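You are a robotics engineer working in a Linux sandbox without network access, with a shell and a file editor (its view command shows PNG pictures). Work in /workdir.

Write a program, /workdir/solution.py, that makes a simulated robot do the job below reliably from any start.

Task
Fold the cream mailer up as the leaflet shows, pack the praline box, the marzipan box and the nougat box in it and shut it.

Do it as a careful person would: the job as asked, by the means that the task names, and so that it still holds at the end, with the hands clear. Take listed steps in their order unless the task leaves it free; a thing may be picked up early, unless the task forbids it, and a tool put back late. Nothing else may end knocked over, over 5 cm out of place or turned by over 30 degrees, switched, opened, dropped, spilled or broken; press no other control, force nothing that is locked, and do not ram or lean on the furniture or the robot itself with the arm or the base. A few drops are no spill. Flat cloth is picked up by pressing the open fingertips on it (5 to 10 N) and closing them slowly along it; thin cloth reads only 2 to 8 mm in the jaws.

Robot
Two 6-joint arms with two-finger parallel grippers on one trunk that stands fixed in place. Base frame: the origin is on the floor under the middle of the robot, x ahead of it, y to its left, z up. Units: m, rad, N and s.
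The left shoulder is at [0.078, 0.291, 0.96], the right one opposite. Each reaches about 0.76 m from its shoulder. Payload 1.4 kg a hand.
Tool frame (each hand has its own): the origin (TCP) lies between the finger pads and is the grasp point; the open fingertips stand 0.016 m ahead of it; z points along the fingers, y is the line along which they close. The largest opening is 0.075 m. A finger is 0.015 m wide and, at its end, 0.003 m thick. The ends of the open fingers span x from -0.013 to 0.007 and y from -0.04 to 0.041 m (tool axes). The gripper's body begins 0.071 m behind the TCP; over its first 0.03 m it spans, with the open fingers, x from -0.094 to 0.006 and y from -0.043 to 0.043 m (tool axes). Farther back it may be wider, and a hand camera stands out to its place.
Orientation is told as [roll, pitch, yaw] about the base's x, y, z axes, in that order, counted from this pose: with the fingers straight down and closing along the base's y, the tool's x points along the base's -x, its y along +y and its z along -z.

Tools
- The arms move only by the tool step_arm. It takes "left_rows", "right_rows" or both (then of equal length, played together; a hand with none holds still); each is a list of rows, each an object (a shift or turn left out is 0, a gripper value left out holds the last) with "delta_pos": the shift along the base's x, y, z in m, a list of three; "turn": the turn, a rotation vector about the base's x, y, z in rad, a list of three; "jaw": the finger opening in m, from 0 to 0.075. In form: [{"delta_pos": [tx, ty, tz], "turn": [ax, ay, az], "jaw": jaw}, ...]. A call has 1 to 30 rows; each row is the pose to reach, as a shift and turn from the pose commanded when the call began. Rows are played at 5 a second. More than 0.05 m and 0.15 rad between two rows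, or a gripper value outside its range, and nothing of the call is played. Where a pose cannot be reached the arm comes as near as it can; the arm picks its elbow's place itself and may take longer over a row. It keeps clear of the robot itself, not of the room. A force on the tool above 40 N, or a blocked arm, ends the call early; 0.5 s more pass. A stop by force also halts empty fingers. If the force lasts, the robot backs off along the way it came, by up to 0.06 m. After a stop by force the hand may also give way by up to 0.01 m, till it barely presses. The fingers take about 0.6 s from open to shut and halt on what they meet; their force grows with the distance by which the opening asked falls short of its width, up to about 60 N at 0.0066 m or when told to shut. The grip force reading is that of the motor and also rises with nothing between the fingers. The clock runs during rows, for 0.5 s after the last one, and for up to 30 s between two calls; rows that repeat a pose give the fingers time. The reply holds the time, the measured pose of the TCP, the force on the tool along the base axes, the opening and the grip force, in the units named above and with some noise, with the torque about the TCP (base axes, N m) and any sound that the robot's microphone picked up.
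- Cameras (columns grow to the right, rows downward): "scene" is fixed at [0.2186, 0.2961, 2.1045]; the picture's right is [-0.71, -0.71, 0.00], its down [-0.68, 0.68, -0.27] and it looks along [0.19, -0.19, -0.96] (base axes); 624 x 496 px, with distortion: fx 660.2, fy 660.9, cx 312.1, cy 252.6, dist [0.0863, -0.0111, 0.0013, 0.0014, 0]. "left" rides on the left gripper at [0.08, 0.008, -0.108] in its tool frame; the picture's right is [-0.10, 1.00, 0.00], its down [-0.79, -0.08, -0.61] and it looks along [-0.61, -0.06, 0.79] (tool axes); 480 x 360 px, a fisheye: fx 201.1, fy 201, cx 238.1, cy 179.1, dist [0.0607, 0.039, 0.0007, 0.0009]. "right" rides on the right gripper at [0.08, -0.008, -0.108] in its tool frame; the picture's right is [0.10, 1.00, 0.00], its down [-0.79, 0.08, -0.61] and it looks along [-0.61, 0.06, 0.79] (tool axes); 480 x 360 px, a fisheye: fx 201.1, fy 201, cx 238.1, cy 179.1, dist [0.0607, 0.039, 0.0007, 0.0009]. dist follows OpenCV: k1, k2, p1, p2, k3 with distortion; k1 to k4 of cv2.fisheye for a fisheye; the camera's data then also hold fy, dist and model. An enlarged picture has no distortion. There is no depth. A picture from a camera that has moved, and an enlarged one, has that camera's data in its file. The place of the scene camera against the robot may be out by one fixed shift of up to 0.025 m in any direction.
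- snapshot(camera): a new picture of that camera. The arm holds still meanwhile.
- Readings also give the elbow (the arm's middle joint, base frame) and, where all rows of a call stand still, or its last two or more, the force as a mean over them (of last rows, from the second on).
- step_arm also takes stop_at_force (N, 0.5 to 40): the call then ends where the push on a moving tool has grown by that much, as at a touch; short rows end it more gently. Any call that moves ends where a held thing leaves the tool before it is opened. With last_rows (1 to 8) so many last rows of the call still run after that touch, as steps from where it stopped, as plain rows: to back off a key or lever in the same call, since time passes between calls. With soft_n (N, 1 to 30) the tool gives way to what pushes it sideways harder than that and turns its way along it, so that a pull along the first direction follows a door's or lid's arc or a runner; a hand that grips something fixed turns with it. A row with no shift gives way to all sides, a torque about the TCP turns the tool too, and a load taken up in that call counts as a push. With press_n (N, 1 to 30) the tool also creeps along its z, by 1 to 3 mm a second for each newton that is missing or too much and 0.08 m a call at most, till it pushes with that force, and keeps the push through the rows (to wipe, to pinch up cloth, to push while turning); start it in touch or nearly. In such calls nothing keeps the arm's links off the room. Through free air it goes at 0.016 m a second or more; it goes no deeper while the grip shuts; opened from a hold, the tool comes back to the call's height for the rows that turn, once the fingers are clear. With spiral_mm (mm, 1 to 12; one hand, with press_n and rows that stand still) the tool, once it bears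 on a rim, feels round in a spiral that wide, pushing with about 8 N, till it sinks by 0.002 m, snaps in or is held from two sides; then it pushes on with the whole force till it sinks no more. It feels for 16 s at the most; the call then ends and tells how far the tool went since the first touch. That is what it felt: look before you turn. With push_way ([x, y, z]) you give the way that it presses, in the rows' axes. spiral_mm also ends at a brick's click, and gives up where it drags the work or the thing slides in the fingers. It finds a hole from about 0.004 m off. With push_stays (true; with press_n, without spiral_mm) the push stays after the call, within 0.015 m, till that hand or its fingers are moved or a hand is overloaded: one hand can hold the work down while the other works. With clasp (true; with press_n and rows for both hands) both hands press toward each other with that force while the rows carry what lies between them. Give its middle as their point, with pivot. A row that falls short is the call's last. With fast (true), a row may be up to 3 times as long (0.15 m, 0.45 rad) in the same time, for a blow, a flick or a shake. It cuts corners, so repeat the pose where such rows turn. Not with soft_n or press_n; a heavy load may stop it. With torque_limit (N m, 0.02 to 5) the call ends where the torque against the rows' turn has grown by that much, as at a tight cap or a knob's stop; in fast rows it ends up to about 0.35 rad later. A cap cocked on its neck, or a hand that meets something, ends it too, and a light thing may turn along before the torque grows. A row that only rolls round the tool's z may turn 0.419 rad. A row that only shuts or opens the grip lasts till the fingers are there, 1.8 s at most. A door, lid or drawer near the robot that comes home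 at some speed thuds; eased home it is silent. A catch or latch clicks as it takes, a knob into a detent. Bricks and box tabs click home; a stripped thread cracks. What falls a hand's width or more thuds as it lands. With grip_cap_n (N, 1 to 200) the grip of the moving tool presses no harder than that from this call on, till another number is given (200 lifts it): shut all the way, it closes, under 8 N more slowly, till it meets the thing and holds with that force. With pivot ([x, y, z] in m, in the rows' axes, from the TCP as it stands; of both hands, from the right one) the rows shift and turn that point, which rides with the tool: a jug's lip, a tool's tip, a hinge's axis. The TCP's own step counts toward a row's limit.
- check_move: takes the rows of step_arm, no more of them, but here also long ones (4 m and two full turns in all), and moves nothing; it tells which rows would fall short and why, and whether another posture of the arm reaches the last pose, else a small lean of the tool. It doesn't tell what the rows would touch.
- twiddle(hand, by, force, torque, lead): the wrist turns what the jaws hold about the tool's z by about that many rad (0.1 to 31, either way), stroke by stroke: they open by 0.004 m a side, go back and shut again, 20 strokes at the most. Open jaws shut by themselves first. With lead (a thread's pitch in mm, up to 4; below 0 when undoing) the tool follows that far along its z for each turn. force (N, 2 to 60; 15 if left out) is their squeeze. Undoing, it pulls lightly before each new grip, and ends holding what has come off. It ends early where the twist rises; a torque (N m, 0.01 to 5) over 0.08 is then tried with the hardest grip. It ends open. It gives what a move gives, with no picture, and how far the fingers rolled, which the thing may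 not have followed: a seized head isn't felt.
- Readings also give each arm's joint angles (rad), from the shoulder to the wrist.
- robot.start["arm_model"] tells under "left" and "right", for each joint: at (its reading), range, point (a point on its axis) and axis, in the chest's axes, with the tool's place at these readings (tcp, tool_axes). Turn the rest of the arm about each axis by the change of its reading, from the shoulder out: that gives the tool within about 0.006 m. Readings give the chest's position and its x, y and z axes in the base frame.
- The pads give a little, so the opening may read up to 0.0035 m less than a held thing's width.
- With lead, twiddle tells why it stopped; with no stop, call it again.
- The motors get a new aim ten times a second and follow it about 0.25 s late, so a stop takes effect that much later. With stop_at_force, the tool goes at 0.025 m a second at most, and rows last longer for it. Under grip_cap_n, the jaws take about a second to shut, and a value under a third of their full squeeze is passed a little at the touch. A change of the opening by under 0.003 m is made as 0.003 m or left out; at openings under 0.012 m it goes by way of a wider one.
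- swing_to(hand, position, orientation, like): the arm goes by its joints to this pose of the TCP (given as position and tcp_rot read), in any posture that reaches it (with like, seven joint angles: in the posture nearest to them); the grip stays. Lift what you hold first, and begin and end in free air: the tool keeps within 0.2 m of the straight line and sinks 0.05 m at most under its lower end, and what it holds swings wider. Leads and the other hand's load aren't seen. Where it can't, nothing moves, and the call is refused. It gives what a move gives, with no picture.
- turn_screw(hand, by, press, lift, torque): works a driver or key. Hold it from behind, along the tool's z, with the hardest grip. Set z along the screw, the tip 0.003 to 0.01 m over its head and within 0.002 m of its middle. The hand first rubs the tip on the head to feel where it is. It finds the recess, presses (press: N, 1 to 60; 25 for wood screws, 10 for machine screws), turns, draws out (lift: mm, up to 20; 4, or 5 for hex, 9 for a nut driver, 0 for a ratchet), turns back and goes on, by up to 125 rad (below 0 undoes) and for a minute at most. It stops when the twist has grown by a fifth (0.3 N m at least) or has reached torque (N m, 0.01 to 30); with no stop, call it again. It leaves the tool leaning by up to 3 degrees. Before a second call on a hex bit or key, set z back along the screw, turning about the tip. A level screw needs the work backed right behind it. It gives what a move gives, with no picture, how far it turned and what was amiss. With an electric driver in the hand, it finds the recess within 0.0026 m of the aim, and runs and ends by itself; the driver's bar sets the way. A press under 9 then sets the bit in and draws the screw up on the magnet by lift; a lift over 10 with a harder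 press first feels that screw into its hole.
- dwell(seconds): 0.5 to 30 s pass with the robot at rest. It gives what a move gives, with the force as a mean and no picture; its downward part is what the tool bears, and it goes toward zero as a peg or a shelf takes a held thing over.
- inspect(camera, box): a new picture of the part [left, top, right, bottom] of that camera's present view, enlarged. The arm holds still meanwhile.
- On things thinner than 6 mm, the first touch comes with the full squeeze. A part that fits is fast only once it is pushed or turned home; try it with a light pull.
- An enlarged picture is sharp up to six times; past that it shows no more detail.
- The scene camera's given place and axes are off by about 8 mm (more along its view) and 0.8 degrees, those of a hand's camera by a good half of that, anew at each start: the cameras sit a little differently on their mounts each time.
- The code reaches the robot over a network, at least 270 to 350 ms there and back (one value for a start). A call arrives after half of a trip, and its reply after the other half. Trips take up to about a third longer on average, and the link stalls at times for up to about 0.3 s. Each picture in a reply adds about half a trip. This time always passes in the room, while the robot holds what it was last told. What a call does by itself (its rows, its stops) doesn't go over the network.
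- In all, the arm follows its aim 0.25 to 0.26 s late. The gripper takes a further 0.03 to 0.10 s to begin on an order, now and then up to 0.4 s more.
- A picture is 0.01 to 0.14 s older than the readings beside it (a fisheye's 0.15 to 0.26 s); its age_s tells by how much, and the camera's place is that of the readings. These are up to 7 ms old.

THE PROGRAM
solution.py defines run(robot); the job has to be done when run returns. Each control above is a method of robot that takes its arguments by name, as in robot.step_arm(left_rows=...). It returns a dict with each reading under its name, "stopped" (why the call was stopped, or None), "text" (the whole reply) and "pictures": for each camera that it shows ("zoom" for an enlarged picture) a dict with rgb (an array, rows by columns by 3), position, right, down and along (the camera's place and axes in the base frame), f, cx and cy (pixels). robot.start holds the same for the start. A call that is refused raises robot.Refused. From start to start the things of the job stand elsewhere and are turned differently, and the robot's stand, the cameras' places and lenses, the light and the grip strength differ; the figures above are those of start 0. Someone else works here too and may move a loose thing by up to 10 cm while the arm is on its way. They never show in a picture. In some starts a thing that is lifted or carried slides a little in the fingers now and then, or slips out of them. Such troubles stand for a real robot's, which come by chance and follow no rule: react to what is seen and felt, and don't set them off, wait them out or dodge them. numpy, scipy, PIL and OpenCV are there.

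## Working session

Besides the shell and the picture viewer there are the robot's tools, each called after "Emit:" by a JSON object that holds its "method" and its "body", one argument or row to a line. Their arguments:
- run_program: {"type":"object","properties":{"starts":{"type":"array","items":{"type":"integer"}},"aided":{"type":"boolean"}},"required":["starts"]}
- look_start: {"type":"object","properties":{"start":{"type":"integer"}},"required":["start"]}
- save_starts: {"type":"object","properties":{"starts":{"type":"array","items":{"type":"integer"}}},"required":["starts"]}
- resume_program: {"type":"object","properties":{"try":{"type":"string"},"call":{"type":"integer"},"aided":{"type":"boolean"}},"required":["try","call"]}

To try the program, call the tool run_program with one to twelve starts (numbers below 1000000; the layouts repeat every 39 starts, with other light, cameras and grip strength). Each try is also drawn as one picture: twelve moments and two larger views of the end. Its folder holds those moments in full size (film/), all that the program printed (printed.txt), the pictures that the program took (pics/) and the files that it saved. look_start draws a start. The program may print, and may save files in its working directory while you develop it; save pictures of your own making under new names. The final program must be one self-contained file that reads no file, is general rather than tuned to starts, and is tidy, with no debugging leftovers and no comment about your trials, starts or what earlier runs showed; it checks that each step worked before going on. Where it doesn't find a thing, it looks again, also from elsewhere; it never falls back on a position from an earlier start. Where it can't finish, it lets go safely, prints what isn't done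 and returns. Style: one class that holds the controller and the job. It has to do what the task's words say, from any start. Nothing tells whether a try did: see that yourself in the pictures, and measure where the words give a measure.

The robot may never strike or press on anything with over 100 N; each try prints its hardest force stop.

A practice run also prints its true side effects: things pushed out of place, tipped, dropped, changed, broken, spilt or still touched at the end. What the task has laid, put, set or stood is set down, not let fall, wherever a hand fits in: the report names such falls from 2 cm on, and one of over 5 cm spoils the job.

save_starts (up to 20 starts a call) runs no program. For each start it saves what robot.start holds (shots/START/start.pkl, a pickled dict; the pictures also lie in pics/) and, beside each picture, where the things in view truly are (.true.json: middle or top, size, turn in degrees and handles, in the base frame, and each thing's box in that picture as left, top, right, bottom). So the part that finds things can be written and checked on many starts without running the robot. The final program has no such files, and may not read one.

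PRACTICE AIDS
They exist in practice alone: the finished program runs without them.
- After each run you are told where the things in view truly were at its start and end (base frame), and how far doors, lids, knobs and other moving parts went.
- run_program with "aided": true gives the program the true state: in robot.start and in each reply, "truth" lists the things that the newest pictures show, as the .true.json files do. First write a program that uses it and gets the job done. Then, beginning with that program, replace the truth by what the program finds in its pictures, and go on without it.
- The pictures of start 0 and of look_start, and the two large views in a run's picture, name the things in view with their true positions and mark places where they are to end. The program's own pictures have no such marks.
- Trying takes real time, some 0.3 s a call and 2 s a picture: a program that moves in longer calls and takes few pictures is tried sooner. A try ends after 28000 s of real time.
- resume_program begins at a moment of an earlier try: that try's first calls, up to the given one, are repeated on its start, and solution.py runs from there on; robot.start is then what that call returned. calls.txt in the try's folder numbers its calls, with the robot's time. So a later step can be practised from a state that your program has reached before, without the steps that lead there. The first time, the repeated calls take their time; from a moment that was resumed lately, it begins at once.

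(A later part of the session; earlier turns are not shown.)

```bash
cd /workdir && grep -n "def " dev/job.py | wc -l && wc dev/job.py
```

```text
223
  2583  18897 154776 dev/job.py
```

```bash
cd /workdir && grep -n "def \|^class \|^[A-Z_]* *=" dev/job.py
```

```text
13:HANDS = ("left", "right")
14:TABLE = 0.72
15:UP = np.array([0.0, 0.0, 1.0])
16:TIP = np.array([0.0, 0.0, 0.016])
17:DOWNWARD = np.diag([-1.0, 1.0, -1.0])
18:JOINTS = [0, 1, 3, 4, 5, 6]
19:STIFFNESS = np.array([80.0, 80.0, 80.0, 12.0, 10.0, 10.0])
20:FRICTION_LAG = np.array([4.0, 13.0, 8.0, 10.0, 9.0, 7.0]) * 1e-3
21:UNSEEN_GIVE = np.array([0.0, 0.0, 0.0, 0.01, 0.01, 0.01])
22:STRAIN = 0.15
23:STRAIGHT_ELBOW = 0.25
24:HALF_CARD = 0.0015
25:OTHER = {"left": "right", "right": "left"}
26:SIGN = {"left": -1, "right": 1}
27:SIDE = (" outer", " top", " inner")
28:EARS = (" front ear", " back ear")
29:OPEN = 0.03
30:FLOOR_SPOTS = sorted(product((0, -30, 30, -60, 60), (0, -22, 22, -34, -42)), key=lambda spot: np.hypot(*spot))
31:HOLD_WAYS = sorted(product((0, -30, 30, -60, 60, -90, 90, -120, 120), (0, 12, -12, 23, -23, 33, -33), (0, -10, -20, -30, 10)),
34:SIDE_ROLL = ((14, 3, 3, 47, 55), (40, 8, 8, 46, 50), (65, 8, 8, 44, 44), (90, 12, 8, 42, 35), (90, 44, 13, 42, 24),
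37:LEAST_ANGLES = {"tuck": -15, "wing": -30, "lid": -48, "back ear": -55}
38:MOST_ANGLE = 1.85
39:ELASTIC = 11.0
40:KEPT = 0.6
41:SLIP = 0.45
42:YIELD = 18.0
43:TUCK_YIELD = 30.0
44:EAR_PEAK = 156.0
45:WING_UP = 92.0
46:LOW_ON_WING = 0.175
47:TIPPED = 12.0
48:PAST_UPRIGHT = 98.0
49:LIFTED = 56.0
50:TOP_SPOTS = [(81, -8), (78, 16), (83, -22), (80, 24), (77, -14)]
51:DRAG_GRIP = 10.0
52:SWAY = 99.0
54:BACK_COURSE = ((35, 0, 25, 0), (70, 0, 5, 0), (100, 0, 0, 0), (134, -34, -8, 0), (162, -62, -15, -75))
56:FLAPS = {"tuck": (52, 124), "left wing": (83, 162), "right wing": (83, 154)}
57:PUSH_SPOTS = {"front ear": (126, -87), "back ear": (126, 87), "back": (75, 90), "wing": (123, 170), "tuck": (-25, 266)}
58:MOST_TRIES = 6
59:ROOMY = 12.0
60:HOOK = 32.0
61:TUCKED = 115.0
62:SETTLE = 28
63:CAUGHT = 66.0
64:TREATS = {"praline box": (0.020, 0.037, 0.0095), "marzipan box": (0.020, 0.038, 0.0085), "nougat box": (0.019, 0.036, 0.0085)}
66:SLOT = {"praline box": (-41, 0), "marzipan box": (3, 6), "nougat box": (45, 5)}
68:TINTS = {"praline box": -0.24, "marzipan box": -0.24, "nougat box": 0.05}
69:GENTLE = 10.0
70:GRIP_HEIGHT = 0.008
71:BOARD = 0.01
73:PARKS = [(0.26, 12, 38), (0.28, 0, 32), (0.28, 26, 44)]
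74:SURVEY_WAYS = [(0.24, 0, 10, 0), (0.17, 8, 8, 0), (0.13, 15, 20, 70), (0.13, 25, -10, -35), (0.14, 15, 45, 0)]
75:LOOKOUTS = [(0.25, 0.52, 0), (0.32, 0.2, 0), (0.4, 0.1, 14)]
76:VIAS = [(0, 0.1, 0.24), (-0.06, 0.2, 0.2), (-0.08, 0.1, 0.3)]
77:SEARCH_SPOTS = [(0.47, -0.22), (0.36, -0.24), (0.58, -0.2), (0.45, -0.05), (0.3, -0.14), (0.47, -0.36), (0.42, 0.12)]
82:def turn(vector):
86:def linked(axes, points, angles, parents):
98:def turn_of(matrix):
102:def unit(vector):
106:def wrapped(angle):
110:def sind(angle):
114:def cosd(angle):
118:def make_panels():
120:    def whole(half):
147:def outer_edge(name):
155:def raster(outlines, holes=()):
163:def look_up(table, uv, *index):
169:def covered(mask, uv, *index):
173:def make_hand():
189:def make_edges():
206:def make_cuboid():
214:PANELS = make_panels()
215:CUBOID = make_cuboid()
216:NAMES = list(PANELS)
217:SLOTS = [[(a * u, b * v) for u, v in ((80.6, 17), (85.6, 17), (85.6, 40.2), (80.6, 40.2))]
219:HINGES = np.array([np.r_[PANELS[name][1], 0] / 1000 for name in NAMES])
220:AXES = np.array([np.r_[PANELS[name][2], 0.0] for name in NAMES])
221:SPRING = np.array([2.4e-3 * np.ptp(np.array(PANELS[name][3]) @ PANELS[name][2]) for name in NAMES])
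222:MASKS = np.array([raster([PANELS[name][3]]) for name in NAMES])
223:BLANK = raster([PANELS[name][3] for name in NAMES], SLOTS)
224:GAPS = np.array([np.uint8(np.minimum(cv2.distanceTransform(1 - mask, cv2.DIST_L2, 5), 255)) for mask in MASKS])
226:BALL = unit(np.array([p for p in np.ndindex(3, 3, 3) if p.count(1) in (0, 2)]) - 1.0)
227:FROM_TIP = np.r_[(TIP[2] - HAND[:, 2]) * 1000, np.full(8 * len(BALL), 1e3), np.full(2 * len(BALL), -1)]
228:PLATFORM = (np.array([-0.1, 0.0, 0.5]), 0.0, np.array([0.262, 0.6, 0.367]))
230:LEAST = np.radians([LEAST_ANGLES.get(name.removeprefix("left ").removeprefix("right "), -6) for name in NAMES])
231:PARENTS = np.array([0] + [NAMES.index(PANELS[name][0]) for name in NAMES[1:]])
235:ARM = {"left": slice(0, 21), "right": slice(21, 42)}
236:ARM_SPREAD = np.array([0.012, 0.02, 0.02, 0.05, 0.02, 0.06] + [0.007] * 3 + [0.012] * 3 + [0.004] * 3
238:PLACE = slice(42, 45)
239:FOLD = slice(45, 45 + len(NAMES))
240:CARRIES = np.eye(len(NAMES), dtype=bool)
245:def project(view, points):
264:def sample(image, pixels):
270:class Setback(Exception):
274:class MailerJob:
275:    def __init__(self, robot):
297:    def learn_arm(self, hand):
311:    def read_pose(self, hand):
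315:    def read_joints(self, hand):
319:    def forward(self, hand, q):
325:    def inverse(self, hand, place, axes, q):
337:    def sag(self, hand, q):
342:    def true_pose(self, hand, q, state=None):
350:    def joints_for(self, hand, place, axes, guess):
360:    def pose(self, hand):
363:    def resync(self, hand):
368:    def anchor(self, hand):
376:    def plan(self, hand, aims, pace):
407:    def reach(self, hand, place, axes, guess):
417:    def leverage(self, hand, row):
422:    def give(self, hand, row):
427:    def command(self, hand, row):
433:    def force(self, hand):
440:    def move(self, ways, pace=30, trimmed=False, cap=200):
452:    def travel(self, ways):
463:    def correct(self, hand, firm=None, moving=False):
479:    def steer(self, hand, aims, chunk=3, pace=8, within=2.0, tries=3, trimmed=False, cap=200, astray=np.inf):
498:    def cut_up(self, orders):
509:    def play(self, orders, cap):
545:    def harmless(self, stop):
554:    def fold(self, name):
557:    def set_folds(self, folds):
561:    def basis(self):
564:    def world(self, point):
567:    def local(self, point):
571:    def attitude(heading=0.0, lean_u=0.0, lean_v=0.0):
576:    def aim(self, point, axes=None, jaw=None, force=(0, 0, 0), torque=(0, 0, 0), at=(0, 0, 16), **more):
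590:    def frames(self, state=None):
597:    def make_view(self, camera, picture):
609:    def unhidden(self, view):
625:    def snap(self, camera):
628:    def camera_pose(self, view, state):
634:    def seat_camera(self, hand, views):
647:        def seated(change):
650:        def pixels(change, points):
671:    def edge_points(self, rots, shifts, eye, pick=slice(None)):
683:    def crossings(rots, shifts, eye, points):
691:    def edges_in_sight(self, view, state, every=1):
709:    def pixel_values(image, pixels, *index):
713:    def match_edges(self, view, state, reach):
736:    def edge_maps(view, spread):
747:    def support(self, views, state, moves=np.zeros((1, 2))):
757:    def search(self, views):
761:        def around(k, step):
786:    def sweep(self, views):
802:    def edge_system(self, view, state, match):
818:    def camera_twists(self, view, state):
823:    def loosen(self, shift, yaw, folds=np.zeros(len(NAMES))):
827:    def track(self, views, reaches=(4, 3, 2, 2), start=None):
853:    def top_view(self, view, height, pitch):
863:    def tints(self, view):
865:        def split(colour):
876:    def off_blank(self, points):
880:    def find_table_edge(self, views):
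892:    def find_leaflet(self, view):
910:    def treat_evidence(self, view, name):
912:        def above(value, limit, width):
926:    def search_treat(self, view, name, height):
949:    def outline_maps(view):
958:    def fit_treat(self, view, name, centre, yaw):
980:    def which_treat(view, centre, yaw, expected):
993:    def search_blank(self, view, near=None):
1022:    def scene(self, folds, place=None, tip=("front", 0.0)):
1032:    def body(self, hand, q, jaw):
1040:    def sent_body(self, hand, aim):
1045:    def obstacle(self, hand):
1048:    def room(self, points, scene, touch, other, least=-np.inf):
1068:    def slack(self, hand, q):
1074:    def own_room(self, hand, q):
1082:    def rehearse(self, hand, aims, other=None, least=0.0):
1104:    def insist(self, plan, *given):
1115:    def go_to(self, hand, aim):
1117:        def detours(axes):
1151:    def get_to(self, hand, aim):
1160:    def vantage(self, hand, target, far, ahead, aside, spin=0):
1171:    def park(self, hand, first=0):
1182:    def survey(self):
1208:    def lookout(x, y, lean):
1211:    def overview(self):
1224:    def calibrate(self, hand):
1244:    def take_bearings(self, view):
1257:    def apart(first, second):
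1261:    def locate(self, views, thorough=False, least=0.3):
1295:    def led(self):
1299:    def free(self):
1302:    def glance(self, hand):
1308:    def look(self):
1319:    def spot_treats(self, view, least=0.48):
1339:    def find_treat(self, name):
1349:    def course(self, *stops, step=8):
1359:    def at_rest(self, path):
1369:    def effort(self, name, aim, folds, rests, press):
1383:    def grasp(spot, into, side):
1388:    def pinches(self, name):
1407:    def on_panel(name, grasp, scene, jaw=0.0, back=0.0, **more):
1413:    def find_hold(self, hand, bodies, scenes, spots, force):
1435:    def press(self, hand, aim):
1440:    def landing(aim):
1445:    def let_go(self, *hands):
1450:    def plan_grip(self, hand, name, start, scenes, bodies):
1463:    def clear_of(name):
1467:    def pinch(self, hand, name, grasp):
1476:    def gripping(self, hand):
1479:    def check_pinch(self, hand):
1483:    def holding(self, hand, scene, press=0.0, **more):
1486:    def lead(self, hand, path, press=0.0, stay=0, heave=lambda folds: 0.0):
1499:    def sprung(self):
1503:    def relax(self, hand):
1506:    def tow(self, hand, goal):
1514:    def release(self, hand):
1520:    def leeway(self, places):
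1531:    def suppose(self, places, plan):
1544:    def places_near(self, x, y, yaw, inset=0.07):
1551:    def flat_places(self):
1559:    def arrange(self, plan, places, within=np.inf):
1576:    def bring(self, goal):
1590:    def route(self, goal):
1607:    def plan_slide(self, places):
1637:    def plan_drag(self, goal):
1649:    def along(self, hand, track):
1655:    def slide(self, route, force=8.0):
1674:    def leant(self, hand, point):
1682:    def by_flap(self, name, axes, far, height, jaw=28, force=(0, 0), aside=0.0, **more):
1689:    def lift_by_edge(self, hand, name, axes, push):
1691:        def at(angle, force=(0, 0), gap=0.0, rows=1):
1706:    def push_over(self, name, axes, first, last, aside=0.0):
1711:        def at(angle, gap, pushing):
1725:    def bodies(self, hand, aims, other=None):
1730:    def wing_axes(self, aims_for, leans):
1744:    def plan_wing(self):
1753:    def raise_wing(self):
1773:    def plan_back(self):
1792:    def bear_down(self, hand):
1802:    def raise_back(self):
1821:    def plan_crease(self, grasp):
1832:    def crease_front(self):
1834:        def plan(start):
1843:        def plan_from_here():
1864:    def plan_push(self):
1880:    def push_aims(self, grasp, angle):
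1884:    def farthest(self, hand, name, grasp, first):
1888:    def push_front(self):
1913:    def thread(self, hand, station, keys, ways):
1927:        def blocked(i, first, second):
1948:    def touching(self, name, spot, axes, scene, gap=0.0, force=0.0, back=0.0, **more):
1957:    def swayed(self, name, angle):
1964:    def plan_swing(self, hand, name, last):
1971:        def station(angle, axes):
1980:    def push_spot(self, hand, name, angle=0.0):
1988:    def scrapes(self, name):
1991:    def swing_aims(self, hand, name, turning, last):
1998:        def at(angle, gap=0.0, share=0.0, back=0.0, sway=last):
2006:        def leave(peak):
2014:    def swing_flap(self, hand, name, last):
2027:    def roll_aims(self, side, along, lean_v, under):
2035:        def axes(lean):
2066:    def plan_roll(self, hand, other=None):
2079:    def roll_side(self, hand):
2106:    def find_top(self, hand, u, v, scenes, bodies, inset=0.0):
2120:    def press_top(self, hand, aim, force):
2127:    def plan_side(self, hand, start):
2142:    def loose_ears(self, side):
2145:    def joints_at(self, hand, aim):
2148:    def take_front(self, side):
2150:        def plan():
2162:    def rolled(self, side):
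2165:    def press_side(self, hand):
2176:    def latch(self, folds):
2187:    def loose_flaps(self, hand):
2191:    def plan_flaps(self, hand):
2196:        def plan(held, lid):
2214:    def fold_flaps(self, hand):
2227:    def box_places(self):
2230:    def corner_aims(self, u, heading, lean_u):
2236:        def at(lid, tuck, gap=0.0, back=0.0, share=0.0, **more):
2254:    def lid_aims(self, spot, axes, first):
2256:        def at(lid, gap=0.0, force=0.0, **more):
2263:    def plan_press(self, hand, first, other, least=-np.inf):
2272:    def plan_shut(self):
2289:    def shut(self):
2312:    def hold_shut(self, hand, home):
2322:    def press_lid(self):
2337:    def pick_aims(self, name, way):
2350:    def place_aims(self, name, way, lean, pitch):
2359:    def plan_pick(self, name):
2361:        def cost(way):
2375:    def plan_place(self, name, way):
2388:    def pack(self, name):
2407:    def check_treat(self, name, within):
2415:    def note_packed(self, name):
2419:    def feel_under(self, name, way, eye):
2435:    def look_inside(self, name):
2453:    def tints_at(self, view, points):
2460:    def carry(self, name, way, leans):
2494:    def check_grip(self, name):
2500:    def height_of(self, name):
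2505:    def next_step(self):
2533:    def let_go_of_all(self):
2547:    def work(self):
2570:    def do(self):
```

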